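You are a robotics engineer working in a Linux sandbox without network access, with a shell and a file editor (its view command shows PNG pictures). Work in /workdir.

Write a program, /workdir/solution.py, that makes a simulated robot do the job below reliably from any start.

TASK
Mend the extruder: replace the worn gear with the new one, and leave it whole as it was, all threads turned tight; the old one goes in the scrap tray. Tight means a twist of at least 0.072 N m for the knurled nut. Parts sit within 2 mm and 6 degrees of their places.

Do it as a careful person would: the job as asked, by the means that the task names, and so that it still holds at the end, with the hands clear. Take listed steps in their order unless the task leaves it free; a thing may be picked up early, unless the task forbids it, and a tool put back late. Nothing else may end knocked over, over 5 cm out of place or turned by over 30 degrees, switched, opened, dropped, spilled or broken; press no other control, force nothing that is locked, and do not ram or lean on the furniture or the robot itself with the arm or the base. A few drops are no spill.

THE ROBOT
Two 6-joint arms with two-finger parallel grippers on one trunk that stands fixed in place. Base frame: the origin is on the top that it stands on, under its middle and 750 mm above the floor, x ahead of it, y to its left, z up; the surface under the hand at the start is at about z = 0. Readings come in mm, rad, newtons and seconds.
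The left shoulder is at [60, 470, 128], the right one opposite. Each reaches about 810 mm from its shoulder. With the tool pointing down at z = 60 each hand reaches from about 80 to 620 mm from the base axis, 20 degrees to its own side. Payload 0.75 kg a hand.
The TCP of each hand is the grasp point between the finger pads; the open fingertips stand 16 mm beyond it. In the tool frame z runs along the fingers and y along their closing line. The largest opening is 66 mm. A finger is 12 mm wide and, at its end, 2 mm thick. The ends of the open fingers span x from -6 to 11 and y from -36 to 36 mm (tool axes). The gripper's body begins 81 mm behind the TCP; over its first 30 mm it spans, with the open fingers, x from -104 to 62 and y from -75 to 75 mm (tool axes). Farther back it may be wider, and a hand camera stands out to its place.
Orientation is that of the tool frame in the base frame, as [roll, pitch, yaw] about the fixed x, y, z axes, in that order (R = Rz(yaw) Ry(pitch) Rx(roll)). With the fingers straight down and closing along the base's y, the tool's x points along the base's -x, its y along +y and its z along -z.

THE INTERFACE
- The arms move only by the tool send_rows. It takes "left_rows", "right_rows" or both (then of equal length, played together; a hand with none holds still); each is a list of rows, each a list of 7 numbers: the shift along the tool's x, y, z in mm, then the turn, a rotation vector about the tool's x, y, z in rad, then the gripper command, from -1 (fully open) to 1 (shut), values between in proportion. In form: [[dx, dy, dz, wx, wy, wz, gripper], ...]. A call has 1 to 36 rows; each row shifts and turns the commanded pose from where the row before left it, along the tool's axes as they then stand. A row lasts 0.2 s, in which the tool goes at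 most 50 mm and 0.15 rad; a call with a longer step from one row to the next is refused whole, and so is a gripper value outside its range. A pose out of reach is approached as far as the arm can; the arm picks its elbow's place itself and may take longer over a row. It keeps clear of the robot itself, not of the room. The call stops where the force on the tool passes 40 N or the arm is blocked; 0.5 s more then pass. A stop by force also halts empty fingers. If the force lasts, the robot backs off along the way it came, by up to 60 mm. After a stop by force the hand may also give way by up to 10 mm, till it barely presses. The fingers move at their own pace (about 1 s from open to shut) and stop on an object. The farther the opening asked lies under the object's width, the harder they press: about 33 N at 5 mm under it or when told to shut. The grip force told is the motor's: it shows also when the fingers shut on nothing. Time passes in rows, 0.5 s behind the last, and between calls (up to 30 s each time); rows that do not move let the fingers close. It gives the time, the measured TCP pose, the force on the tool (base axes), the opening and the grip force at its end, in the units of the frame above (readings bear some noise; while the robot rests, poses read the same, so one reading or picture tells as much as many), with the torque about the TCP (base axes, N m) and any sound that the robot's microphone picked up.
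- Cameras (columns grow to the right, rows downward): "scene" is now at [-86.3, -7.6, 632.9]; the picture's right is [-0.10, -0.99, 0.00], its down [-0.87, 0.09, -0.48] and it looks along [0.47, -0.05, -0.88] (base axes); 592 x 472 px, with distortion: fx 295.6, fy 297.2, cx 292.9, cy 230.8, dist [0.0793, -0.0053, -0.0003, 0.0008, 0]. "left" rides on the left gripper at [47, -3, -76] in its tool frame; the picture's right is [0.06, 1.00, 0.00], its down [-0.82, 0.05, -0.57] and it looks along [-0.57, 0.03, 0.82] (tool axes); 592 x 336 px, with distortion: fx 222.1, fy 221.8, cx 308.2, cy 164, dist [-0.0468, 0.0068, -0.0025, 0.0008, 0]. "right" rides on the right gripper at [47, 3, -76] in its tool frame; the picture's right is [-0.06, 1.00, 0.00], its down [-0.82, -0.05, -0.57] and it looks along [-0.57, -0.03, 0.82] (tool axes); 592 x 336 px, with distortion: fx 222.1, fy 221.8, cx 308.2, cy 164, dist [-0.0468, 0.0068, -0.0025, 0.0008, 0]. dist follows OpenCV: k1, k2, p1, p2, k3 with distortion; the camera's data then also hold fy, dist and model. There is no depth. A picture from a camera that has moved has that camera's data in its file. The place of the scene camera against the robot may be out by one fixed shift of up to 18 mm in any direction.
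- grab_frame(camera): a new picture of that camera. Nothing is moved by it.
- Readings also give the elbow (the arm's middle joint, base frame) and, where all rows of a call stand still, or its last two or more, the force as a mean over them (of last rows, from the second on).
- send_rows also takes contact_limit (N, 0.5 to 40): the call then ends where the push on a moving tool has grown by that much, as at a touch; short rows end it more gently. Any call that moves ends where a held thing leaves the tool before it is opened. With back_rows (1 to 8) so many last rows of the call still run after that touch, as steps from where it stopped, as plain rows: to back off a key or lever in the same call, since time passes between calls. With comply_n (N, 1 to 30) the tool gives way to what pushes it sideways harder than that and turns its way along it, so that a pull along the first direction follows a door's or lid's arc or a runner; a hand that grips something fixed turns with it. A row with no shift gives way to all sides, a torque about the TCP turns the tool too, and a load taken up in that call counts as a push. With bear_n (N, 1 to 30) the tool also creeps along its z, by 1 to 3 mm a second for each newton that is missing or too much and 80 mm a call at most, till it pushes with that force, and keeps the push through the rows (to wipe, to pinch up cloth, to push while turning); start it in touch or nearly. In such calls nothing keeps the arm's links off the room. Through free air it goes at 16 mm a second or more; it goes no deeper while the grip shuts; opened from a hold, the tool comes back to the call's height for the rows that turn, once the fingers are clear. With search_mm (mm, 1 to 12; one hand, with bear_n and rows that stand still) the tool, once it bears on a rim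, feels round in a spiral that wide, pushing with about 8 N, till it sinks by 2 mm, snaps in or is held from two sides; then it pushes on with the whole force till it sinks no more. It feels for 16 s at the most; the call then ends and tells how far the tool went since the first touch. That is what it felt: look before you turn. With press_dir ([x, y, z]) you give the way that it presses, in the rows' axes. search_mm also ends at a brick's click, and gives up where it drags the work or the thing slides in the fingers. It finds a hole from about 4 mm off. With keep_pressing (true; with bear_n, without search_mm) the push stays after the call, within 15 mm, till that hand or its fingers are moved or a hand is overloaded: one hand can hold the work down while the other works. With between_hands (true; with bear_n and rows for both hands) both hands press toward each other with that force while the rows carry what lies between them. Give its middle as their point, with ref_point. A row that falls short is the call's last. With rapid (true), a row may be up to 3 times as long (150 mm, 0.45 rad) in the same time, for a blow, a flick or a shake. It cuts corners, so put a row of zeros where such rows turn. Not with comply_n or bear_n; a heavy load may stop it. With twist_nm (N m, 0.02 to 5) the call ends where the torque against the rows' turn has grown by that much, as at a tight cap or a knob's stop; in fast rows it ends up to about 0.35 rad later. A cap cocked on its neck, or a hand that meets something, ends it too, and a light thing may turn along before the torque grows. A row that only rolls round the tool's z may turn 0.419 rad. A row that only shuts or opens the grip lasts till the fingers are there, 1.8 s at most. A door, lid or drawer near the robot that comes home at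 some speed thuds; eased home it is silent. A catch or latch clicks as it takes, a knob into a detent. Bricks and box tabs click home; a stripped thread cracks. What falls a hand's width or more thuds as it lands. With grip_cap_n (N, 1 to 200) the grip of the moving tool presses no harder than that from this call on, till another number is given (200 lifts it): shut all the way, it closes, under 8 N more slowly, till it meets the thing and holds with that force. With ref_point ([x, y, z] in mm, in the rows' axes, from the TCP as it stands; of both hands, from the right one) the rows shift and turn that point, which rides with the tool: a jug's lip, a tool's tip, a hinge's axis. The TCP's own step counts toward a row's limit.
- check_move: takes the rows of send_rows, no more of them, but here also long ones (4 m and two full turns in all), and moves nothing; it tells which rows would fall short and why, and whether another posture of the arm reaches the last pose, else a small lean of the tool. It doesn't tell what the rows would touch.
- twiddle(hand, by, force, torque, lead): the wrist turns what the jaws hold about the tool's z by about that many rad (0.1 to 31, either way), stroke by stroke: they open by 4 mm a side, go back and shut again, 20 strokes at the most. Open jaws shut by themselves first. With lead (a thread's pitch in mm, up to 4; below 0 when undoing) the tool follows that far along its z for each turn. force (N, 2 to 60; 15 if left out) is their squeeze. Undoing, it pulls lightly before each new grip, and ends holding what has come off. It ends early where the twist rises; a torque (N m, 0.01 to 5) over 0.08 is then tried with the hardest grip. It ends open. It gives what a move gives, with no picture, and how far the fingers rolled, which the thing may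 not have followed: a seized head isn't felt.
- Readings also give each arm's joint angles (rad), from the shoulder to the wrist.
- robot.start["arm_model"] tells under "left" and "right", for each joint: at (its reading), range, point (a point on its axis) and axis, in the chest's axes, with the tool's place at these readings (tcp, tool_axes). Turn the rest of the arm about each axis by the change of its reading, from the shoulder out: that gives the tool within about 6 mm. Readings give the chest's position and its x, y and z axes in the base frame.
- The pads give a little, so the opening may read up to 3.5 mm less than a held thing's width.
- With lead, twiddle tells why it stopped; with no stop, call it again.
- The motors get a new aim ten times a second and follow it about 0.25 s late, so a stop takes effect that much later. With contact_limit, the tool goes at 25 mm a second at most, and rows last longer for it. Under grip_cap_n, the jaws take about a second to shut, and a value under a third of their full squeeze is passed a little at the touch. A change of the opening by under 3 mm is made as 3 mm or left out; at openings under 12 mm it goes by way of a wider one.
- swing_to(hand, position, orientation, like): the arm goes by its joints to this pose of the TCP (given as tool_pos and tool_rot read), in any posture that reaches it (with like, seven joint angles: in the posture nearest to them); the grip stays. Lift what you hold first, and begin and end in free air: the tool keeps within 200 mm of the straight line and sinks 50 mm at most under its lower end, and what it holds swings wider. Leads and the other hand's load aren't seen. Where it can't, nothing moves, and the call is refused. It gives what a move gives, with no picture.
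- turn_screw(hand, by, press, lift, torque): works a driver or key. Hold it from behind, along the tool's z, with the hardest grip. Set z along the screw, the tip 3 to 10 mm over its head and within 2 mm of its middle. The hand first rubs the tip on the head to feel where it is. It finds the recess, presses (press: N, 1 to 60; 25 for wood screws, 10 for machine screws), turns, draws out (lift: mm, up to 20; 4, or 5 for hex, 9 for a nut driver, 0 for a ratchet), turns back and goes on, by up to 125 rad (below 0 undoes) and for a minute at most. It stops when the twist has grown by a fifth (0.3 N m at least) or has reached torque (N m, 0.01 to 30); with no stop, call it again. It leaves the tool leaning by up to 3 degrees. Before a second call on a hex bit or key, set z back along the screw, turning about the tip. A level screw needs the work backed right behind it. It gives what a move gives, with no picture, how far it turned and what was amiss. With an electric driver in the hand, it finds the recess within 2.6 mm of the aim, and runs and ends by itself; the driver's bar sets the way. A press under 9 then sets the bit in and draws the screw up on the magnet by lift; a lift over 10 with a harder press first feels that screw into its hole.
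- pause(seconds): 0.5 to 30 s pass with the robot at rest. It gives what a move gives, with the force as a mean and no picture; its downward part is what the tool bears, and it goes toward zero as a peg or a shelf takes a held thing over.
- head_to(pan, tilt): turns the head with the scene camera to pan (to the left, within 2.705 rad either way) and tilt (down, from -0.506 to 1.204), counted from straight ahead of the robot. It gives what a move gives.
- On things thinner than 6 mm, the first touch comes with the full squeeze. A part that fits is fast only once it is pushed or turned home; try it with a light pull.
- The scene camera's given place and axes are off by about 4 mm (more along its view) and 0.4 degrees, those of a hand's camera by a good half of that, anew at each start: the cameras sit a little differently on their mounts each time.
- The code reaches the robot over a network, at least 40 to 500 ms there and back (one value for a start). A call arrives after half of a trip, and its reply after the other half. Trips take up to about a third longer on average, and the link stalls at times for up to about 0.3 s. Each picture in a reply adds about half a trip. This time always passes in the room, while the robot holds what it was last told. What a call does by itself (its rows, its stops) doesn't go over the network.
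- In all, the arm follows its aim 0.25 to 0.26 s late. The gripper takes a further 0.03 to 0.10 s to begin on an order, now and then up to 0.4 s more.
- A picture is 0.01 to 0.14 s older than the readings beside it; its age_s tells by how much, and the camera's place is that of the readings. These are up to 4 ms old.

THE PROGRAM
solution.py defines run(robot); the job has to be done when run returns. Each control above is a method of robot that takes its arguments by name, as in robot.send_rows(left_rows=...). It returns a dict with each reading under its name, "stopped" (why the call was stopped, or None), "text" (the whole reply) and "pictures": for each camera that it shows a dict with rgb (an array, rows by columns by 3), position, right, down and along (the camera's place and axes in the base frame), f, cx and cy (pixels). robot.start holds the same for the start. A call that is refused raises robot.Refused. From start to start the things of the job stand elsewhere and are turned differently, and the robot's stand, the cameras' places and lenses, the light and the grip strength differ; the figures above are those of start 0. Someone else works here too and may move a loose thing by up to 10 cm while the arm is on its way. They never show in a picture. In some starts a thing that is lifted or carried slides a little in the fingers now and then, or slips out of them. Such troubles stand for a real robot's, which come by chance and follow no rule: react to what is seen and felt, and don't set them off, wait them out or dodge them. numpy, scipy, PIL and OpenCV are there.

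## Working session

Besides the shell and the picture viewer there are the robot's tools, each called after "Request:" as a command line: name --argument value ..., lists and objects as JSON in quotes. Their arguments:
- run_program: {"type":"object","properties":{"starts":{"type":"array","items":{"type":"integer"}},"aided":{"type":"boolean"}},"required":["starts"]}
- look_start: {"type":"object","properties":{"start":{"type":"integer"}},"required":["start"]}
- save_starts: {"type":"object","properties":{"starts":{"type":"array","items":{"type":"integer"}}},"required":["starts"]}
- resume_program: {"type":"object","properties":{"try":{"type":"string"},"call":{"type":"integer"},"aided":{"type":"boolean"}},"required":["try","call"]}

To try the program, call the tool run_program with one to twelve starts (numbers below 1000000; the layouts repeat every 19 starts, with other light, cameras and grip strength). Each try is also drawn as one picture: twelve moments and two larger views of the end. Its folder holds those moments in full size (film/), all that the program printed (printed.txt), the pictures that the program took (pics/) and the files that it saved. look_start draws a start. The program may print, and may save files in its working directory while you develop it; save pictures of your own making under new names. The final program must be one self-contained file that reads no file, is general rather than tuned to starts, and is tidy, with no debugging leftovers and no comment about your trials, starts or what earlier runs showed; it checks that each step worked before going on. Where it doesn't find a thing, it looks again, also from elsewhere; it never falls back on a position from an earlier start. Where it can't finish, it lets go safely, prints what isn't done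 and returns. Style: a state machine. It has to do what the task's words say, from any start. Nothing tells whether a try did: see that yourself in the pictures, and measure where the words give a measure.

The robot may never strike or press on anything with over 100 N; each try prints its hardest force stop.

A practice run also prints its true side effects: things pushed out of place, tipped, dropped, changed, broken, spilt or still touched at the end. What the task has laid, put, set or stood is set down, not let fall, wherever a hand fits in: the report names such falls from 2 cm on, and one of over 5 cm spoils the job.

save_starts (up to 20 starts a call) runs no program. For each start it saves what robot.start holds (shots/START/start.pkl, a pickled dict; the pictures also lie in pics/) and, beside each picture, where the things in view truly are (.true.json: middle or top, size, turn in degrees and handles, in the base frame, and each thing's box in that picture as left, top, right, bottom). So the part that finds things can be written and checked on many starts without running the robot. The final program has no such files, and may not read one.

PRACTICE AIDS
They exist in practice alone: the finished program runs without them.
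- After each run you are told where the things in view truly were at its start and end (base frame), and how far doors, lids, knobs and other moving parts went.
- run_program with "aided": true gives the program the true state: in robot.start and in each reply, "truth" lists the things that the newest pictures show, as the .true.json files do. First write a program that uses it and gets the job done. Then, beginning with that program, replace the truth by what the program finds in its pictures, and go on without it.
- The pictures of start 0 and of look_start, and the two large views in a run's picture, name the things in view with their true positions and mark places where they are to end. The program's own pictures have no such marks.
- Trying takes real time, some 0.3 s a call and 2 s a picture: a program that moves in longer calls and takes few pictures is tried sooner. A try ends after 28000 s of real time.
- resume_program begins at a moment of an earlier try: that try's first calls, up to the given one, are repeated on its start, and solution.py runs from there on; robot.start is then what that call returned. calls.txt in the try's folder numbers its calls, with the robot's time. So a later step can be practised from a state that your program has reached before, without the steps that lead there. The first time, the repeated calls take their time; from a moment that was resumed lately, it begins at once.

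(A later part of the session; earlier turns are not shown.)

```bash
cd /workdir && cat src/e_job.py | head -520
```

```text
# ---------------------------------------------------------------- the job

GOOD_FIT, FAIR_FIT = 0.65, 0.55                             # shares of a model's edges that the picture bears out
LIKE_ENOUGH = 0.8                                           # the likeness at which a small part counts as seen
HOLD_SPREAD = np.array([0.004, 0.04, 0.004, 3, 0.4, 2])     # how a part may lie in the fingers, in the tool's axes
SEAT_SPREAD = np.array([0.003, 0.003, 0.003, 0.2, 0.2, 3])  # and how on its shaft or studs
POST_GRIP = 64.5                                            # the height at which the left hand holds a post
POST_LEAN = np.radians(70)
STROKE_GAP = 28
SEATED_TWIST, TIGHT_TWISTS = 0.05, (0.12, 0.1)              # N m; the stop comes some 0.02 before the nut has them
MOST_VISITS, MOST_TROUBLES = 25, 5                          # in any one state


class Part:
    """A part that comes off. Its frame is under its middle; the TCP takes it grip above that."""

    def __init__(self, name, shape, width, grip, seat, tip, yaws):
        self.name, self.shape, self.width, self.grip = name, shape, width, grip
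        self.seat, self.tip = np.array(seat), tip       # its place on the extruder, and the top of what it goes over
        self.yaws = yaws                                # headings, in the extruder's frame, in which the fingers fit
        self.middle = np.array([0, 0, shape()[0].z1 / 2])
        self.is_round, self.must_stand = width < 20, True
        self.mounted = self.tight = self.is_upset = False
        self.lift = 0.0                                 # how far it is above its seat while mounted
        self.pose = None                                # how it lies while loose
        self.place = None                               # where it was last, while it is missing

    def mount(self, lift):
        self.mounted, self.lift = True, lift if lift > 1.5 else 0.0

    def lose(self, place, is_upset=True):
        self.mounted, self.tight, self.pose, self.place = False, False, None, place
        self.is_upset |= is_upset

    def stances(self, p):
        """The poses in which it can stand at p; once it is upset, also those in which it can lie there."""
        yaws = [turn([0, 0, a]) for a in np.arange(12) * np.pi / 12]
        turns = [np.eye(3)] if self.is_round else yaws
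        if self.is_round and self.is_upset:
            turns += [turn([np.pi, 0, 0])] + [R @ R @ turn([0, np.pi / 2, 0]) for R in yaws]
        return [pose(R, p + (self.middle if R[2, 2] ** 2 > 0.5 else [0, 0, self.width / 2]) - R @ self.middle)
                for R in turns]

    def is_tipped(self):
        return bool(self.pose[2, 2] < 0.99)

    def grips(self):
        """The tool poses that take it as it lies, each with the width that the fingers meet."""
        R, middle = self.pose[:3, :3], app(self.pose, self.middle)
        if abs(R[2, 2]) > 0.7:
            lines = [(R @ [np.cos(a), np.sin(a), 0], self.width) for a in (ALL_ROUND if self.is_round else self.yaws)]
        else:
            lines = [(sign * line, width) for sign in (1, -1)
                     for line, width in ((np.cross(R[:, 2], [0, 0, 1]), self.width), (R[:, 2], 2 * self.middle[2]))]
        for line, width in lines:
            y = unit(line * [1, 1, 0])
            x = np.cross([0, 0, 1], y)
            for lean, aside in [(lean, 0) for lean in LEANS] + [(0, -6), (0, 6)] * self.is_tipped():
                axes = np.c_[x, y, np.cross(x, y)] @ turn([0, -lean, 0])
                inside = [3.6 + aside, 0, 13] if lean or self.is_tipped() else [2, 0, self.grip - self.middle[2]]
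                yield pose(axes, middle - axes @ inside), width

    def righting(self, hold):
        """The lean of the hand with which the held part is put down, and how far from upright that leaves it."""
        tilt = np.arctan2(-hold[0, 2], -hold[2, 2]) if abs(hold[1, 2]) < 0.7 else np.pi / 2
        lean = np.clip(tilt, LEANS[0], LEANS[-1])
        helps = abs(tilt - lean) < 0.2 or self.must_stand and abs(abs(tilt) - np.pi / 2) > 0.3
        return helps * lean, tilt - helps * lean


class Job:
    def __init__(self, robot):
        self.robot = robot
        self.mishaps = (Trouble, robot.Refused, cv2.error, np.linalg.LinAlgError)
        self.right, self.left = self.arms = Arm(robot, 'right'), Arm(robot, 'left')
        self.right.other, self.left.other = self.left, self.right
        between_posts = np.radians([45, 225, 33, 57, 213, 237])
        self.nuts = [Part('knurled nut', nut_shape, 18, 21, [*stud, NUT_SEAT], STUD_TIP, ALL_ROUND) for stud in STUDS]
        self.cover = Part('cover', cover_shape, 42, 17.7, [0, 0, COVER_SEAT], STUD_TIP, np.arange(4) * np.pi / 2)
        self.worn = Part('worn gear', worn_gear_shape, 18, 25.5, [0, 0, GEAR_SEAT], SHAFT_TIP, between_posts)
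        self.new = Part('new gear', new_gear_shape, 18, 25.5, [0, 0, GEAR_SEAT], SHAFT_TIP, between_posts)
        self.parts = [*self.nuts, self.cover, self.worn, self.new]
        for part in self.parts[:4]:
            part.mounted = True
        self.worn.must_stand = False
        self.frame = self.scrap = self.holding = None
        self.first_yaw = 0.0
        self.scene_error = np.zeros(3)
        self.checked = False
        self.dead_ends, self.failed_grips = [], []
        self.visits, self.troubles = Counter(), Counter()

    # ---- what is where

    def missing(self):
        return [part for part in self.parts
                if not part.mounted and part.pose is None and all(arm.part is not part for arm in self.arms)]

    def loose(self):
        return [part for part in self.parts if part.pose is not None]

    def awkward(self):
        """The loose parts that have tipped over, or lie on or next to the extruder."""
        return [part for part in self.loose()
                if part.must_stand and part.is_tipped() or apart(part.pose[:3, 3], self.frame[:3, 3]) < 80]

    def topmost(self):
        """The mounted parts that nothing covers."""
        layers = ([part for part in layer if part.mounted] for layer in (self.nuts, [self.cover], [self.worn, self.new]))
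        return next((layer for layer in layers if layer), [])

    def is_scrapped(self):
        gear = self.worn
        return gear.pose is not None and np.abs(app(inv(self.scrap) @ gear.pose, gear.middle)[:2]).max() < 40

    def roomy_side(self):
        """A point on the bench, well away from the extruder, where a hand can lean."""
        return np.array([160, self.frame[1, 3] + 150])

    # ---- looking

    def scene(self):
        picture = self.robot.grab_frame(camera='scene')['pictures']['scene']
        axes = turn(rotvec(np.array([picture['right'], picture['down'], picture['along']]).T))
        return View(picture, pose(axes, picture['position'] - self.scene_error))

    def extruder_shape(self, *others):
        solids = body_shape()
        for part in self.parts:
            if part.mounted or part in others:
                solids += part.shape(*(part.seat + [0, 0, part.lift]))
        return solids

    def extruder_shapes(self):
        """How the extruder may look: a missing cover may have fallen back on it."""
        return [self.extruder_shape()] + [self.extruder_shape(self.cover)] * (self.cover in self.missing())

    def set_frame(self, T):
        top = app(T, [0, 0, 80])
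        self.frame = upright(top - [0, 0, 80], yaw_of(T))
        self.right.posts['extruder'] = self.left.posts['extruder'] = (top, 40, 112)

    def overviews(self):
        """Pictures of the bench from ever new places: the scene camera's, then the hands' from high up."""
        self.stand_both_back()
        yield self.scene(), LEVEL
        for arm in self.arms:
            p = arm.hub + [0, 0, 75]
            for aside in (0, 2, -2):
                arm.travel(hand(p, arm.bearing(p) + aside))
                yield arm.look(), FREE
            self.stand_back(arm)

    def find_large(self, name, shapes, z, smallest, largest):
        """The rough pose of a thing that shows a red patch of this size at height z."""
        for view, spread in self.overviews():
            fits = [view.find(shape, [upright(p, yaw) for yaw in np.arange(36) * np.pi / 18], 25, spread)
                    for p in view.patches('red', z, smallest, largest) for shape in shapes]
            T, share = max(fits, key=lambda fit: fit[1], default=(None, 0))
            if share > FAIR_FIT:
                return upright([*T[:2, 3], 0], yaw_of(T))
        raise Trouble(f'the {name} is nowhere to be seen')

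    def survey(self, arm, shape, guess, height):
        """Looks at a thing from many sides, which sets the arm's offsets and its camera's place. Returns its pose."""
        top, T, views, sightings = np.array([0, 0, height]), guess, [], []
        low, span = arm.sweep(app(guess, top + [0, 0, 60]), 13)
        for share, ahead, aside, up in ((0.5, -20, 0, 85), (0.5, 0, 0, 55), (0.25, -10, 35, 60), (0, 0, 0, 55),
                                        (0.25, -10, -35, 60), (0.5, -45, 0, 65), (0.75, 0, 20, 55), (1, -10, 0, 55)):
            heading = low + share * span
            target = hand(app(T, top) + turn([0, 0, heading]) @ [ahead, aside, up + max(70 - height, 0)], heading)
            if views and arm.room(target) < 10:
                continue
            arm.travel(target)
            arm.droop += 0.7 * (arm.q - arm.aim)
            views.append(arm.look())
            seen, fit = views[-1].find(shape, [T], 15, FREE) if sightings else (T, 0)
            if fit < GOOD_FIT:
                seen, fit = views[-1].find(shape, [T @ upright([0, 0, 0], a) for a in np.arange(-3, 4) * 0.1], 70, FREE)
            if fit > GOOD_FIT:
                T = seen
                sightings.append((views[-1], seen))
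        if len(sightings) < 5:
            raise Trouble(f'the {arm.side} hand gets too few good views')
        arm.balance = np.median([view.balance for view in views], 0)
        arm.fit_eye(views)
        return arm.fit_offsets(sightings, top, yaw_of(guess))

    def measure_hold(self, arm, view):
        """Sees how the part lies in the fingers, and hides it from other fits in this view."""
        tool, shape = arm.tool(), arm.part.shape()
        T, share = view.fit(shape, tool @ arm.hold, HOLD_SPREAD, tool[:3, :3])
        if share < GOOD_FIT:
            slides = [nudged(np.eye(4), np.array([0, pitch, 0, x, 0, z]), PAD) @ arm.hold
                      for pitch in (0, -0.15, 0.15) for x in (0, -4, 4) for z in (0, 4, 8)]
            fits = [view.fit(shape, tool @ hold, HOLD_SPREAD, tool[:3, :3]) for hold in slides]
            T, share = max([(T, share + 0.15), *fits], key=lambda fit: fit[1])
        if share > FAIR_FIT:
            arm.hold = inv(tool) @ T
        view.hide(np.vstack([solid.corners for solid in shape]) * [1.1, 1.1, 1], tool @ arm.hold)

    def glance(self):
        """Looks at the extruder from where the right hand is. Returns the view, or None if it does not show."""
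        arm, shapes = self.right, self.extruder_shapes()
        view = arm.look()
        if arm.part:
            self.measure_hold(arm, view)
        if self.holding:
            view.hide(BOTH_FINGERS, self.at_post(self.frame, *self.holding))
        guess = upright([*self.frame[:2, 3], 0], yaw_of(self.frame))
        fits = [fit for shape in shapes for fit in (view.fit(shape, guess, LEVEL), view.find(shape, [guess], 12, LEVEL))]
        if max(share for _, share in fits) < GOOD_FIT:
            guesses = [guess @ upright([0, 0, 0], a) for a in np.arange(-6, 7) * 0.1]
            fits += [view.find(shape, guesses, 25, LEVEL) for shape in shapes]
        T, share = max(fits, key=lambda fit: fit[1])
        if share < FAIR_FIT:
            return None
        self.set_frame(T)
        return view

    def inspect(self, over):
        """Looks at the extruder from the tool pose over(), which depends on where the extruder stands."""
        for _ in range(3):
            before = self.frame
            self.right.travel(over())
            view = self.glance()
            if view is None:
                raise Trouble('the extruder is not where it was')
            if apart(self.frame[:3, 3], before[:3, 3]) < 5:
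                return view
        raise Trouble('the extruder does not stay put')

    def lift_seen(self, part):
        """Looks for the part on its shaft or studs, from up to three sides: how far above its seat, or None."""
        low, span = self.right.sweep(app(self.frame, [*part.seat[:2], CRUISE]), 14)
        for heading in (low + span / 2, low, low + span):
            view = self.inspect(lambda: hand(app(self.frame, [*part.seat[:2], part.seat[2] + 55]), heading) @ shift(x=8))
            seat = self.frame @ shift(*part.seat)
            T, share = max((view.fit(part.shape(), seat @ shift(z=lift), SEAT_SPREAD)
                            for lift in np.arange(0, part.tip - part.seat[2] - 3, 2.5)), key=lambda fit: fit[1])
            x, y, lift = app(inv(seat), T[:3, 3])
            if share > GOOD_FIT and np.hypot(x, y) < 1.5 and lift > -2.5:
                return lift
        return None

    def sight_tray(self):
        """Looks at the scrap tray from above with the left hand."""
        arm = self.left
        arm.travel(arm.facing(app(self.scrap, [0, 0, 90])))
        T, share = arm.look().find(SCRAP_SHAPE, [self.scrap], 15, STANDING)
        self.scrap = T if share > FAIR_FIT else None
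        if self.scrap is None:
            raise Trouble('the scrap tray is not where it was')

    def look_closely(self, arm, p, former=()):
        """A view of a loose part whose middle is at p, from another side than the former views."""
        def viewpoint(heading, back):
            T = hand(p + [0, 0, 50], heading) @ shift(x=back)
            return hand([*T[:2, 3], CRUISE], heading) if apart(T[:3, 3], self.frame[:3, 3]) < 80 else T

        def merit(T):
            turns = [abs(wrap(yaw_of(T) - yaw_of(view.camera @ inv(arm.eye)))) for view in former]
            return arm.merit(T) + 20 * min([1.5, *turns])

        rings = ([viewpoint(heading, back) for heading in ALL_ROUND] for back in range(0, 100, 20))
        poses = next(filter(None, ([T for T in ring if arm.room(T) > 5] for ring in rings)), [arm.lookout(p)])
        arm.travel(max(poses, key=merit))
        return arm.look()

    def spot(self, arm, part):
        """Looks at a loose part from close by, and notes its pose."""
        misses = []
        for _ in range(4):
            p = app(part.pose, part.middle)
            view = self.look_closely(arm, p, misses)
            T = surest([view], part.shape(), [(part.pose, 6), (part.pose, 25)], LIKE_ENOUGH - 0.08)
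            if T is not None:
                part.pose = T
                if apart(app(T, part.middle), p) < 6:
                    return
            elif misses:
                break
            else:
                misses.append(view)
        part.lose(p, False)
        raise Trouble(f'the {part.name} is not where it was')

    def likely_places(self, part):
        """Where to look for a missing part: where it was, where the scene shows its colour, then everywhere."""
        if part.place is not None:
            yield part.place
        self.stand_both_back()
        view = self.scene()
        blobs = view.match(part.shape()[:1], upright([120, 0, 0]), 400, 150)
        places = [app(T, part.middle) for merit, T in blobs if merit > 0.05]
        places = [p for p in places if self.is_unclaimed(p)][:8]
        rest = [*bench_grid(100).reshape(-1, 3) + [50, 20, 0], *app(self.frame, 1.2 * np.c_[square(45, 0), np.zeros(4)])]
        near = self.frame[:3, 3] if part.place is None else part.place
        yield from places if part.place is None else sorted(places, key=lambda p: apart(p, near))
        yield from sorted(rest, key=lambda p: apart(p, near))

    def is_unclaimed(self, p):
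        """True if p is over the open bench, nothing is known to be there, and it has not been a dead end twice."""
        if not (BENCH_FRONT < p[0] < BACK_ROW + 5 and abs(p[1]) < BENCH_SIDE and apart(p, MAST) > 55):
            return False
        if sum(apart(p, there) < 10 for there in self.dead_ends) > 1:
            return False
        if distance_to(self.extruder_shape(), app(inv(self.frame), [p])) < 1:
            return False
        return all(np.linalg.norm(p - app(part.pose, part.middle)) > 13 for part in self.loose())

    def leads(self, view, part, near):
        """Where the part may stand, and how far off: on the extruder, at the place itself, where its colour shows."""
        def floor(p):
            is_on_foot = (np.abs(app(inv(self.frame), p)[:2]) < [45, 35]).all()
            return FOOT_TOP if is_on_foot else TRAY_FLOOR * view.is_on_tray(p, 0.8 * part.width)

        near = near * [1, 1, 0]
        if part.is_upset and apart(near, self.frame[:3, 3]) < 70:
            top = STUD_TIP if part is self.cover else NUT_SEAT if self.cover.mounted else PLATE_TOP
            yield app(self.frame, [0, 0, top]), 28
        elif self.is_unclaimed(near + part.middle):
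            yield near + [0, 0, floor(near)], 25
        for merit, T in view.match(part.shape()[:1], upright(near), 100, 4):
            p = view.point_at(view.project(app(T, part.middle)), floor(T[:3, 3]) + part.middle[2])
            if merit > 0.15 and self.is_unclaimed(p):
                yield p - part.middle, 13

    def recognise(self, views, part, leads):
        """The pose in which the part shows at one of the leads, however it lies. None if it does not."""
        guesses = [(T, radius) for p, radius in leads for T in part.stances(p)]
        T = surest(views, part.shape(), guesses, LIKE_ENOUGH)
        return T if T is not None and self.is_unclaimed(app(T, part.middle)) else None

    def identify(self, arm, part, T):
        """Looks from close by, if need be from several sides, whether the part is at about T, and how it lies."""
        p, views = app(T, part.middle), []
        floor = min(app(T, solid.corners)[:, 2].min() for solid in part.shape())
        for count in (3,) if part.is_upset else (1, 3):
            while len(views) < count:
                views.append(self.look_closely(arm, p, views))
            part.pose = self.recognise(views, part, [(np.r_[p[:2], floor], 10)])
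            if part.pose is not None:
                break
        if part is self.new and part.is_upset and part.pose is not None:
            shape = part.shape()
            fits = [view.fit(shape, part.pose, STANDING)[0] for view in views]
            teeth, hub = (np.prod([view.roughness(T, 8.8, np.arange(4) + z) for view, T in zip(views, fits)])
                          for z in (2, 12))
            if hub > teeth:
                part.pose = nudged(part.pose, np.array([np.pi, 0, 0, 0, 0, 0]), part.middle)

    def free_places(self, part, near, arms):
        """Bare places for the part at which these arms have room, the ones close to near first."""
        grid, room, on_tray = (a[::4, ::4] for a in self.scene().free_room())
        grid[..., 2] = TRAY_FLOOR * on_tray
        usable = (room > part.width / 2 + 18) & (grid[..., 0] > 10 + 60 * part.is_upset)
        cost = np.linalg.norm(grid[..., :2] - near[:2], axis=2) - np.minimum(room, 50) + 100 * on_tray * (len(arms) == 1)
        others = [other.pose[:3, 3] for other in self.loose() if other is not part]
        places = [p for p in grid[usable][np.argsort(cost[usable])] if apart(p, self.frame[:3, 3]) > 85
                  and all(apart(p, other) > 60 for other in others) and all(arm.reaches(p) for arm in arms)]
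        return (p for need in (25, 10) for p in places
                if all(arm.room(arm.facing(p + [0, 0, part.grip])) > need for arm in arms))

    # ---- handling

    def at_seat(self, part, yaw, up=0.0):
        """The tool pose that holds the part so far above its seat."""
        return hand(app(self.frame, part.seat + [0, 0, part.grip + up]), yaw_of(self.frame) + yaw)

    def best_yaw(self, part):
        return yaw_of(self.right.best([self.at_seat(part, yaw) for yaw in part.yaws])) - yaw_of(self.frame)

    def take(self, arm, part, T, width=None):
        """Shuts the fingers on the part, whose pose is T."""
        arm.shut(width or part.width)
        hold = inv(arm.tool()) @ T
        askew = np.arctan2(-hold[1, 0], hold[1, 1])
        hold = hold @ upright([0, 0, 0], askew if part.is_round else wrap(4 * askew) / 4)
        arm.part, arm.hold, part.pose = part, shift(y=-app(hold, part.middle)[1]) @ hold, None

    def choose_grip(self, arm, part, room_later):
        """The grip that keeps clear of other things, has room now and later, and helps to bring the part upright.

        Returns the tool's pose, the width that the fingers meet, and their opening.
        """
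        things = [(self.extruder_shape(), self.frame)] + [(it.shape(), it.pose) for it in self.loose() if it is not part]
        grips = []
        for T, width in part.grips():
            ease = arm.room(T, snug=True) if T[2, 2] < -0.99 else min(arm.ease(T), arm.ease(T @ shift(z=-35)))
            if ease < 0:
                continue
            hold, ease = inv(T) @ part.pose, min(ease, 35, room_later(yaw_of(T) - yaw_of(part.pose)))
            merit = ease + 8 * min(ease - 10, 0) - 2 * arm.winding(T) - 60 * part.must_stand * abs(part.righting(hold)[1])
            merit += 0.6 * np.clip(arm.room(T), -25, 25)
            merit -= 100 * (1 + T[2, 2]) + 20 * abs(hold[1, 2]) + 3 * abs(app(hold, part.middle)[0] - 3)
            merit -= 80 * sum(apart(T[:3, 3], G[:3, 3]) < 15 and abs(T[:3, 1] @ G[:3, 1]) > 0.8 for G in self.failed_grips)
            for play in (18, 7):
                outline = np.vstack([hand_outline(width + gap) for gap in np.linspace(0, play, 4)])
                clearance = min(distance_to(shape, app(inv(where) @ T, outline)) for shape, where in things)
                grips.append((merit + play + 40 * min(clearance, 2.5), T, width, width + play))
        if not grips:
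            raise Trouble(f'the hand cannot get at the {part.name}')
        return max(grips, key=lambda grip: grip[0])[1:]

    def pick_up(self, arm, part, room_later=lambda yaw: np.inf):
        arm.open(part.width + 18)
        self.spot(arm, part)
        target, width, gap = self.choose_grip(arm, part, room_later)
        try:
            arm.travel(target @ shift(z=-35))
            if part.is_tipped() or gap < part.width + 18:
                T = surest([arm.look()], part.shape(), [(part.pose, 4)], LIKE_ENOUGH)
                if T is not None:
                    target, part.pose = pose(p=app(T, part.middle) - app(part.pose, part.middle)) @ target, T
                arm.open(gap)
            arm.settle(shift(z=4) @ target @ shift(z=-8), min(1.5, (gap - width) / 10))
            arm.settle(target, 0.8, 4)
            self.take(arm, part, part.pose, width)
        except Trouble:
            part.lose(app(part.pose, part.middle))
            self.failed_grips.append(target)
            if arm.gap < 5:
                self.dead_ends.append(part.place)
            raise
        arm.rise(target[2, 3] + 25)

    def fetch(self, arm, part, **options):
        """Gets a loose part into this hand; from beyond its reach the other hand brings it over."""
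        if not arm.reaches(part.pose[:3, 3]):
            self.stand_both_back()
            places = self.free_places(part, np.array([190, 0]), self.arms)
            self.pick_up(arm.other, part)
            self.put_down(arm.other, places)
            if part.pose is None:
                raise Trouble(f'the {part.name} may have rolled')
        self.stand_back(arm.other)
        self.pick_up(arm, part, **options)
        if part.must_stand and arm.hold[2, 2] > -0.95:
            raise Trouble(f'the {part.name} is not upright in the fingers')

    def put_down(self, arm, places):
        """Stands the held part on the first place with room. Held too far aslant, it is left to tip onto a face."""
        part = arm.part

        def over(z, heading):
            lean, short = part.righting(arm.hold)
            T = hand([0, 0, 0], heading) @ pose(turn([0, -lean, 0]))
            return pose(p=p + part.middle + [0, 0, z + 4 * bool(short)] - app(T @ arm.hold, part.middle)) @ T

        def has_room(heading):
            T = over(0, heading)
            if arm.ease(T) < 10 or arm.slack(over(30, heading)) < 10:
                return False
            x, y, z = (T @ arm.hold)[:3, 2]
            next_grips = (leaning(p + part.middle, np.arctan2(y, x) + a, LEANS[k]) for a, k in ((0, 0), (np.pi, -1)))
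            return z > 0.75 or not part.must_stand or any(arm.ease(G) > 20 for G in next_grips)

        for p in places:
            headings = list(filter(has_room, ALL_ROUND))
            if headings:
                break
        else:
            raise Trouble(f'there is no free place for the {part.name}')
        heading = max(headings, key=lambda heading: arm.merit(over(0, heading)))
        arm.travel(over(30, heading))
        self.measure_hold(arm, arm.look())
        arm.settle(over(6, heading), 1.5)
        if arm.glide(-24):
            raise Trouble(f'the {part.name} finds no ground')
        arm.relax()
        T = arm.tool() @ arm.hold
        if T[2, 2] < 0.98:
            part.lose(p)
        else:
            part.pose = upright([*T[:2, 3], p[2]], yaw_of(T))
        arm.back_off(part.width + 16)

    def stand_back(self, arm):
        p = np.array([190, 340 * arm.sign, 200])
        if np.linalg.norm(arm.aimed()[:3, 3] - p) > 20:
            arm.travel(hand(p, arm.bearing(p)))

    def stand_both_back(self):
        for arm in self.arms:
            self.stand_back(arm)

    def arm_for(self, p):
        return min(self.arms, key=lambda arm: apart(p, arm.shoulder) - 50 * (arm is self.right))

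    def height(self):
        """How high the part in the right hand is on the extruder."""
        return app(inv(self.frame) @ self.right.tool() @ self.right.hold, [0, 0, 0])[2]

    def grasp(self, part, yaw, deeper=0):
        """Takes hold of a part on the extruder."""
        arm = self.right
        arm.open(part.width + (6 if deeper else 12))
        self.inspect(lambda: self.at_seat(part, yaw, 45))
        target = self.at_seat(part, yaw, part.lift) @ shift(x=-4 if deeper else -2)
        arm.settle(shift(z=max(part.tip - part.seat[2], 14)) @ target, 1.2)
        arm.settle(target, 0.7, 5)
        if not arm.glide(-deeper, 1.5):
            arm.relax()
        self.take(arm, part, self.frame @ shift(*part.seat) @ shift(z=part.lift))

    def draw_off(self, part):
        """Lifts the part in the fingers straight off the extruder. False if it does not follow a light pull."""
        arm = self.right
        if not (arm.glide(6, 1.5) and arm.glide(part.tip + 3 - self.height(), 3, LIGHT + 2)):
            arm.relax()
            return False
        part.mounted, part.lift = False, 0.0
        arm.rise(CRUISE)
        return True

    def slide_on(self, part, yaw):
        """Lowers the held part over its shaft or studs as far as it goes with a light push."""
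        arm = self.right
```

```bash
cd /workdir && sed -n 520,980p src/e_job.py
```

```text
        def over(z):
            return self.frame @ upright([*part.seat[:2], z], yaw) @ inv(arm.hold)

        self.inspect(lambda: over(STUD_TIP + 28))
        for miss in ((0, 0), (0, 0), (1, 0), (-1, 0), (0, 1), (0, -1)):
            arm.settle(over(part.tip + 7), 1.2)
            self.glance()
            arm.settle(over(part.tip + 2) @ shift(*miss), 0.4, 3)
            arm.glide(-7, 1)
            if self.height() < part.tip - 3:
                break
            arm.relax()
        else:
            raise Trouble(f'the {part.name} does not go on')
        for force in (HARD, SOFT):
            arm.shut(part.width, force)
            if arm.glide(part.seat[2] - self.height() - 14, 2, LIGHT + 2):
                raise Trouble(f'the {part.name} finds no seat')
            if self.height() < part.seat[2] + THREAD_LENGTH + 1.5:
                break
            arm.relax()
        part.mount(self.height() - part.seat[2])

    def press(self, part, most):
        """Presses on the part with the fingertips astride the shaft, until it snaps in or the force is reached."""
        arm, yaw = self.right, self.best_yaw(self.new)

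        def astride(up):
            return self.at_seat(part, yaw, up + 2 * part.middle[2] + 16 - part.grip) @ shift(x=-3.6)

        arm.open(10)
        self.inspect(lambda: astride(25))
        arm.settle(astride(max(13, part.lift + 8)), 0.6)
        arm.glide(-6, 3)
        arm.glide(-12 - part.lift)
        arm.aim = arm.q
        for force in range(10, 60, 3):
            if 'snap' in arm.sounds or arm.force[2] > most:
                break
            arm.load(np.array([0, 0, -force]))
        arm.back_off(10)

    def swivel(self, angle):
        """Turns the extruder on the bench by the cover in the fingers."""
        arm = self.right
        arm.relax()
        before = yaw_of(arm.tool())
        arm.roll(-angle, 0.06)
        self.set_frame(self.frame @ upright([0, 0, 0], wrap(yaw_of(arm.tool()) - before)))
        arm.relax()

    def swivel_room(self, yaw, angle):
        """The room that the hand has on the cover, at this heading in the extruder's frame, in a turn by angle."""
        arm, T = self.right, self.at_seat(self.cover, yaw)
        stops = 300 * (WRIST_RANGE - abs(arm.unwound(T) + angle - arm.bearing(T[:3, 3])))
        return min(stops, *(arm.room(self.at_seat(self.cover, yaw + a)) for a in np.linspace(0, angle, 5)))

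    # ---- holding down

    @staticmethod
    def at_post(frame, stud, heading, back=-1.5, up=0.0, lean=POST_LEAN):
        """The left tool's pose with the fingertips round a post, or so far back and up from there."""
        return leaning(app(frame, [*stud, POST_GRIP + up]) - turn([0, 0, heading]) @ [back, 0, 0], heading, lean)

    def way_to_post(self, frame, stud, heading):
        """The poses through which the left hand comes: over the bench, for a look, in front of the post, at it."""
        return [hand([170, 50, 170], heading), self.at_post(frame, stud, heading, 70, 65, np.radians(35)),
                self.at_post(frame, stud, heading, 45, 15), self.at_post(frame, stud, heading)]

    def plan_hold(self, turns):
        """The best of these turns of the extruder, with the post and the headings of the left and the right hand."""
        plans = []
        for angle in turns:
            frame = self.frame @ upright([0, 0, 0], angle)
            for stud in STUDS:
                inward = np.arctan2(-stud[1], -stud[0])
                yaws = inward + np.radians([12, 0, -12])
                rooms = [min(self.right.room(self.at_seat(self.worn, yaw + angle)), 25) - k for k, yaw in enumerate(yaws)]
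                for aslant in np.radians([-36, -30, -24, -18, -12, 12, 18, 24, 30, 36]):
                    heading = self.left.bearing(app(frame, [*stud, 0])) + aslant
                    skew = abs(wrap(heading - yaw_of(frame) - inward))
                    if skew < 0.4:
                        room = min(25, *(self.left.room(T) for T in self.way_to_post(frame, stud, heading)[1:]))
                        merit = room + max(rooms) - 10 * abs(angle) - 5 * bool(angle) - 4 * abs(aslant) - 80 * skew ** 2
                        plans.append((merit, angle, stud, heading, yaws[int(np.argmax(rooms))]))
        if not plans:
            raise Trouble('the left hand cannot get at a post')
        return max(plans, key=lambda plan: plan[0])[1:]

    def hold_down(self, stud, heading):
        arm = self.left
        arm.open(20)
        entry, lookout, _, _ = self.way_to_post(self.frame, stud, heading)
        arm.travel(entry)
        self.holding = stud, heading
        arm.go(lookout)
        frame, share = arm.look().find(self.extruder_shape(), [self.frame], 30, FREE)
        if share < GOOD_FIT:
            raise Trouble('the left hand does not see the extruder')
        _, _, front, there = self.way_to_post(frame, stud, heading)
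        arm.settle(front, 3, 20)
        arm.settle(self.at_post(frame, stud, heading, 14), 1.2)
        arm.settle(there, 1, 5)
        if arm.glide(-20, 2):
            raise Trouble('the left hand finds no hold')
        arm.shut(8)
        self.keep_down()

    def keep_down(self):
        self.left.bear(turn([0, 0, self.holding[1]]) @ [2, 0, -22])

    def release_post(self):
        self.left.back_off(20)
        self.left.go(hand([170, 50, 170], self.holding[1]))
        self.holding = None

    def pull_off(self, yaw):
        """Pulls the worn gear off its shaft: steadily, and if the pads slip first, with ever sharper tugs."""
        arm, gear = self.right, self.worn
        self.grasp(gear, yaw)
        arm.sounds = ''
        for _ in range(10):
            if not arm.glide(1, 1, 30) or 'pop' in arm.sounds or arm.force[2] > -LIGHT:
                break
        is_free = 'pop' in arm.sounds or arm.force[2] > -LIGHT
        arm.relax()
        if is_free and self.draw_off(gear):
            return
        for length in (60, 110, 145):
            self.keep_down()
            self.grasp(gear, yaw, 6)
            try:
                arm.tug(length, 55)
            except Slipped:
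                if 'pop' in arm.sounds:
                    raise
            else:
                gear.mounted = False
                return
        raise Trouble('the worn gear does not come off')

    # ---- nuts

    def stroke(self, nut, sense, force, longest=22, **options):
        """Turns the nut by one stroke of the wrist (sense 1 is clockwise), and keeps hold.

        With the hardest grip the hand also bears down, so that the extruder does not turn along.
        Returns the angle, or None if the twist among the options ended the stroke.
        """
        arm = self.right
        low, span = arm.sweep(self.at_seat(nut, 0)[:3, 3], longest)
        start = low + span * (sense > 0)

        def grip(up=0.0):
            return self.at_seat(nut, start - yaw_of(self.frame), nut.lift + up)

        arm.open(STROKE_GAP)
        if apart(arm.aimed()[:3, 3], grip()[:3, 3]) < 5 and arm.aimed()[2, 3] < grip(6)[2, 3]:
            arm.rise(grip(3)[2, 3])
            arm.roll(arm.unwound(arm.aimed()) - start)
            self.inspect(lambda: grip(3))
        else:
            self.inspect(lambda: grip(28))
            arm.settle(grip(14), 1.2)
        arm.settle(grip(), 0.7, 5)
        arm.shut(nut.width, force)
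        if force == HARD:
            arm.load(np.array([0, 0, -7]))
        is_stopped = arm.roll(sense * span, **options)
        if arm.push.any():
            arm.load(np.zeros(3))
        if is_stopped:
            return None
        nut.lift = float(np.clip(nut.lift - sense * span * THREAD_PITCH / (2 * np.pi), 0, THREAD_LENGTH))
        return span

    def holds_twist(self, nut):
        """Turns the seated nut on with the hardest grip. True if it has stood the twist twice."""
        for twist in TIGHT_TWISTS:
            if all(self.stroke(nut, 1, HARD, 6, pace=0.06, twist_nm=twist) is None for _ in range(2)):
                return True
        return False

    # ---- states

    def stand_clear(self):
        for arm in self.arms:
            T = arm.aimed()
            arm.go(hand([min(T[0, 3] - 50, 230), T[1, 3], max(T[2, 3], 200)], yaw_of(T)))
            self.stand_back(arm)

    def locate(self):
        self.set_frame(self.find_large('extruder', self.extruder_shapes(), 70, 500, 3500))

    def measure(self):
        guess = self.frame
        self.stand_back(self.left)
        self.set_frame(self.survey(self.right, self.extruder_shape(), guess, 80))
        self.first_yaw = yaw_of(self.frame)
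        self.scene_error += (guess - self.frame)[:3, 3] * [1, 1, 0]

    def measure_tray(self):
        guess = self.find_large('scrap tray', [SCRAP_SHAPE], 15, 5000, 14000)
        self.stand_back(self.right)
        self.scrap = self.survey(self.left, SCRAP_SHAPE, guess, 20)

    def search(self):
        part = self.missing()[0]
        if part.place is not None and apart(part.place, self.frame[:3, 3]) < 50:
            self.stand_back(self.left)
            self.right.open(WIDEST)
            lift = self.lift_seen(part)
            if lift is not None:
                return part.mount(lift)
        for p in self.likely_places(part):
            arm = self.arm_for(p)
            self.stand_back(arm.other)
            arm.open(WIDEST)
            arm.travel(arm.lookout(p))
            view = arm.look()
            T = self.recognise([view], part, self.leads(view, part, p))
            if T is not None:
                self.identify(arm, part, T)
                if part.pose is not None:
                    return
                self.dead_ends.append(app(T, part.middle))
                if part.place is None:
                    return part.lose(self.dead_ends[-1], False)
        self.dead_ends, part.is_upset = [], True
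        raise Trouble(f'the {part.name} is nowhere to be seen')

    def rescue(self):
        """Stands a part that lies awkwardly on a free place, or brings it nearer to standing."""
        part = self.awkward()[0]
        arm = self.arm_for(part.pose[:3, 3])
        self.stand_both_back()
        places = self.free_places(part, self.roomy_side(), [arm])
        self.pick_up(arm, part)
        self.put_down(arm, places)

    def put_away(self):
        for arm in self.arms:
            part = arm.part
            if part:
                self.stand_both_back()
                self.put_down(arm, self.free_places(part, self.roomy_side(), [arm]))

    def take_off_nut(self):
        arm, nut = self.right, next(nut for nut in self.nuts if nut.mounted)
        self.stand_both_back()
        places = self.free_places(nut, self.frame[:3, 3], [arm])
        turns = nut.lift / THREAD_PITCH
        while turns < 2 * THREAD_LENGTH / THREAD_PITCH:
            turns += self.stroke(nut, -1, SOFT if turns else HARD) / (2 * np.pi)
            if turns > THREAD_LENGTH / THREAD_PITCH + 0.5:
                arm.back_off(STROKE_GAP)
                self.grasp(nut, self.best_yaw(nut))
                if self.draw_off(nut):
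                    return self.put_down(arm, places)
        raise Trouble('a nut does not come off')

    def take_off_cover(self):
        self.stand_both_back()
        places = self.free_places(self.cover, self.frame[:3, 3], [self.right])
        angle = self.plan_hold(np.radians(np.arange(-90, 91, 7.5)))[0]
        self.grasp(self.cover, max(self.cover.yaws, key=lambda yaw: self.swivel_room(yaw, angle)))
        if angle:
            self.swivel(angle)
        if not self.draw_off(self.cover):
            raise Trouble('the cover does not come off')
        self.put_down(self.right, places)

    def take_off_gear(self):
        arm, gear = self.right, self.worn
        self.stand_back(self.left)
        self.inspect(lambda: self.at_seat(gear, self.best_yaw(gear), 55))
        self.stand_back(arm)
        places = self.free_places(gear, np.array([190, 0]), self.arms)
        _, stud, heading, yaw = self.plan_hold([0.0])
        self.hold_down(stud, heading)
        self.pull_off(yaw)
        self.release_post()
        self.stand_back(self.left)
        self.put_down(arm, places)

    def scrap_gear(self):
        self.fetch(self.left, self.worn)
        self.sight_tray()
        self.put_down(self.left, [app(self.scrap, [x, y, TRAY_FLOOR]) for x, y in ((0, 0), *square(15, 0))])

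    def fit_gear(self):
        arm, gear = self.right, self.new
        self.fetch(arm, gear)
        arm.sounds = ''
        self.slide_on(gear, self.best_yaw(gear) + yaw_of(hand([0, 0, 0], 0) @ arm.hold))
        arm.back_off(gear.width + 10)

    def press_gear(self):
        gear = self.new
        self.press(gear, 37)
        if 'snap' not in self.right.sounds:
            raise Trouble('the new gear does not click home')
        gear.lift, gear.tight = 0.0, True

    def fit_cover(self):
        arm, cover = self.right, self.cover
        angle = wrap(self.first_yaw - yaw_of(self.frame))
        self.fetch(arm, cover, room_later=lambda yaw: self.swivel_room(yaw, angle))
        self.slide_on(cover, 0.0)
        if abs(angle) > 0.1:
            self.swivel(angle)
        arm.back_off(cover.width + 10)

    def press_cover(self):
        self.right.sounds = ''
        self.press(self.cover, 14)
        self.cover.lift = 0.0
        self.take_stock()

    def fit_nut(self):
        arm, nut = self.right, next(nut for nut in self.nuts if not nut.mounted)
        self.fetch(arm, nut)
        low, span = arm.sweep(self.at_seat(nut, 0)[:3, 3])
        self.slide_on(nut, low + span - yaw_of(self.frame) + yaw_of(hand([0, 0, 0], 0) @ arm.hold))
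        nut.lift = THREAD_LENGTH
        arm.roll(span, grip_cap_n=SOFT)
        arm.relax()
        arm.open(STROKE_GAP)

    def screw_down(self):
        nut = next(nut for nut in self.nuts if nut.mounted and not nut.tight)
        turns = 0
        while turns < 2 * THREAD_LENGTH / THREAD_PITCH:
            angle = self.stroke(nut, 1, SOFT if nut.lift > 1.5 else FIRM, twist_nm=SEATED_TWIST)
            turns += (angle or np.pi) / (2 * np.pi)
            if angle is None and self.holds_twist(nut):
                nut.lift, nut.tight = 0.0, True
                return self.right.back_off(STROKE_GAP)
        raise Trouble('a nut does not get tight')

    def take_stock(self):
        """Makes sure that the topmost parts are on the extruder, and sees how high they sit."""
        self.right.open(WIDEST)
        for part in self.topmost():
            lift = self.lift_seen(part)
            if lift is None:
                part.lose(app(self.frame, part.seat))
            elif lift > 2 or not part.tight:
                part.mount(lift)
                part.tight = False

    def check(self):
        self.take_stock()
        self.stand_back(self.right)
        self.sight_tray()
        self.left.open(WIDEST)
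        self.spot(self.left, self.worn)
        self.stand_back(self.left)
        self.checked = all(nut.tight for nut in self.nuts) and self.is_scrapped()

    def free_hands(self):
        """Lets go of all that is fast, and lifts both hands clear."""
        for arm in self.arms:
            part = arm.part
            if arm.has_lost_part():
                arm.part = None
                part.lose(arm.tool()[:3, 3])
            if arm is self.left and self.holding:
                self.release_post()
            elif arm.tool()[2, 3] < CRUISE and (not arm.part or part.mounted):
                arm.back_off(max(arm.gap + 8, STROKE_GAP) if arm.command == 1 else arm.gap)
            else:
                arm.relax()
                arm.travel(hand([*arm.aimed()[:2, 3], max(arm.aimed()[2, 3], CRUISE)], yaw_of(arm.aimed())))

    def recover(self):
        self.free_hands()
        if self.right.surveyed:
            self.stand_back(self.left)
            try:
                self.inspect(lambda: self.right.facing(app(self.frame, [0, 0, CRUISE + 25])))
            except Trouble:
                self.locate()
            self.put_away()
            if not self.missing():
                self.stand_back(self.left)
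                self.take_stock()
        else:
            self.frame = None

    def give_up(self):
        for action in (self.free_hands, self.put_away):
            with suppress(*self.mishaps):
                action()
        for arm in self.arms:
            if arm.part:
                with suppress(*self.mishaps):
                    arm.glide(-250, 3)
                with suppress(*self.mishaps):
                    arm.back_off(arm.gap + 12)
            with suppress(*self.mishaps):
                self.stand_back(arm)
        goals = {'the worn gear is not in the scrap tray': self.scrap is not None and self.is_scrapped(),
                 'the new gear is not home': self.new.tight,
                 'the cover is not back on': self.new.mounted and self.cover.mounted,
                 'the nuts are not both tight': all(nut.tight for nut in self.nuts),
                 'the last check is not passed': self.checked}
        print('Not done:', '; '.join(goal for goal, is_met in goals.items() if not is_met))

    # ---- the state machine

    def next_state(self):
        """The first step that is still to be done, or None."""
        nuts_on = [nut for nut in self.nuts if nut.mounted]
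        steps = ((self.locate, lambda: self.frame is None),
                 (self.measure, lambda: not self.right.surveyed),
                 (self.measure_tray, lambda: self.scrap is None),
                 (self.search, self.missing),
                 (self.rescue, self.awkward),
                 (self.take_off_nut, lambda: self.worn.mounted and nuts_on),
                 (self.take_off_cover, lambda: self.worn.mounted and self.cover.mounted),
                 (self.take_off_gear, lambda: self.worn.mounted),
                 (self.scrap_gear, lambda: not self.is_scrapped()),
                 (self.fit_gear, lambda: not self.new.mounted),
                 (self.press_gear, lambda: not self.new.tight),
                 (self.fit_cover, lambda: not self.cover.mounted),
                 (self.press_cover, lambda: self.cover.lift and not nuts_on),
                 (self.screw_down, lambda: any(not nut.tight for nut in nuts_on)),
                 (self.fit_nut, lambda: len(nuts_on) < len(self.nuts)),
                 (self.check, lambda: not self.checked))
        return next((state for state, is_due in steps if is_due()), None)

    def step(self, state):
        """Runs a state. Returns the next one, or None when the job has ended."""
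        name = state.__name__
        self.visits[name] += 1
        if self.visits[name] > MOST_VISITS or self.troubles[name] >= MOST_TROUBLES:
            return self.give_up()
        try:
            state()
        except self.mishaps as trouble:
            print(f'Trouble in {name}: {trouble}')
            self.troubles[name] += 1
            return self.recover
        return self.next_state()


def run(robot):
    job = Job(robot)
    state = job.stand_clear
    while state:
        state = job.step(state)
```

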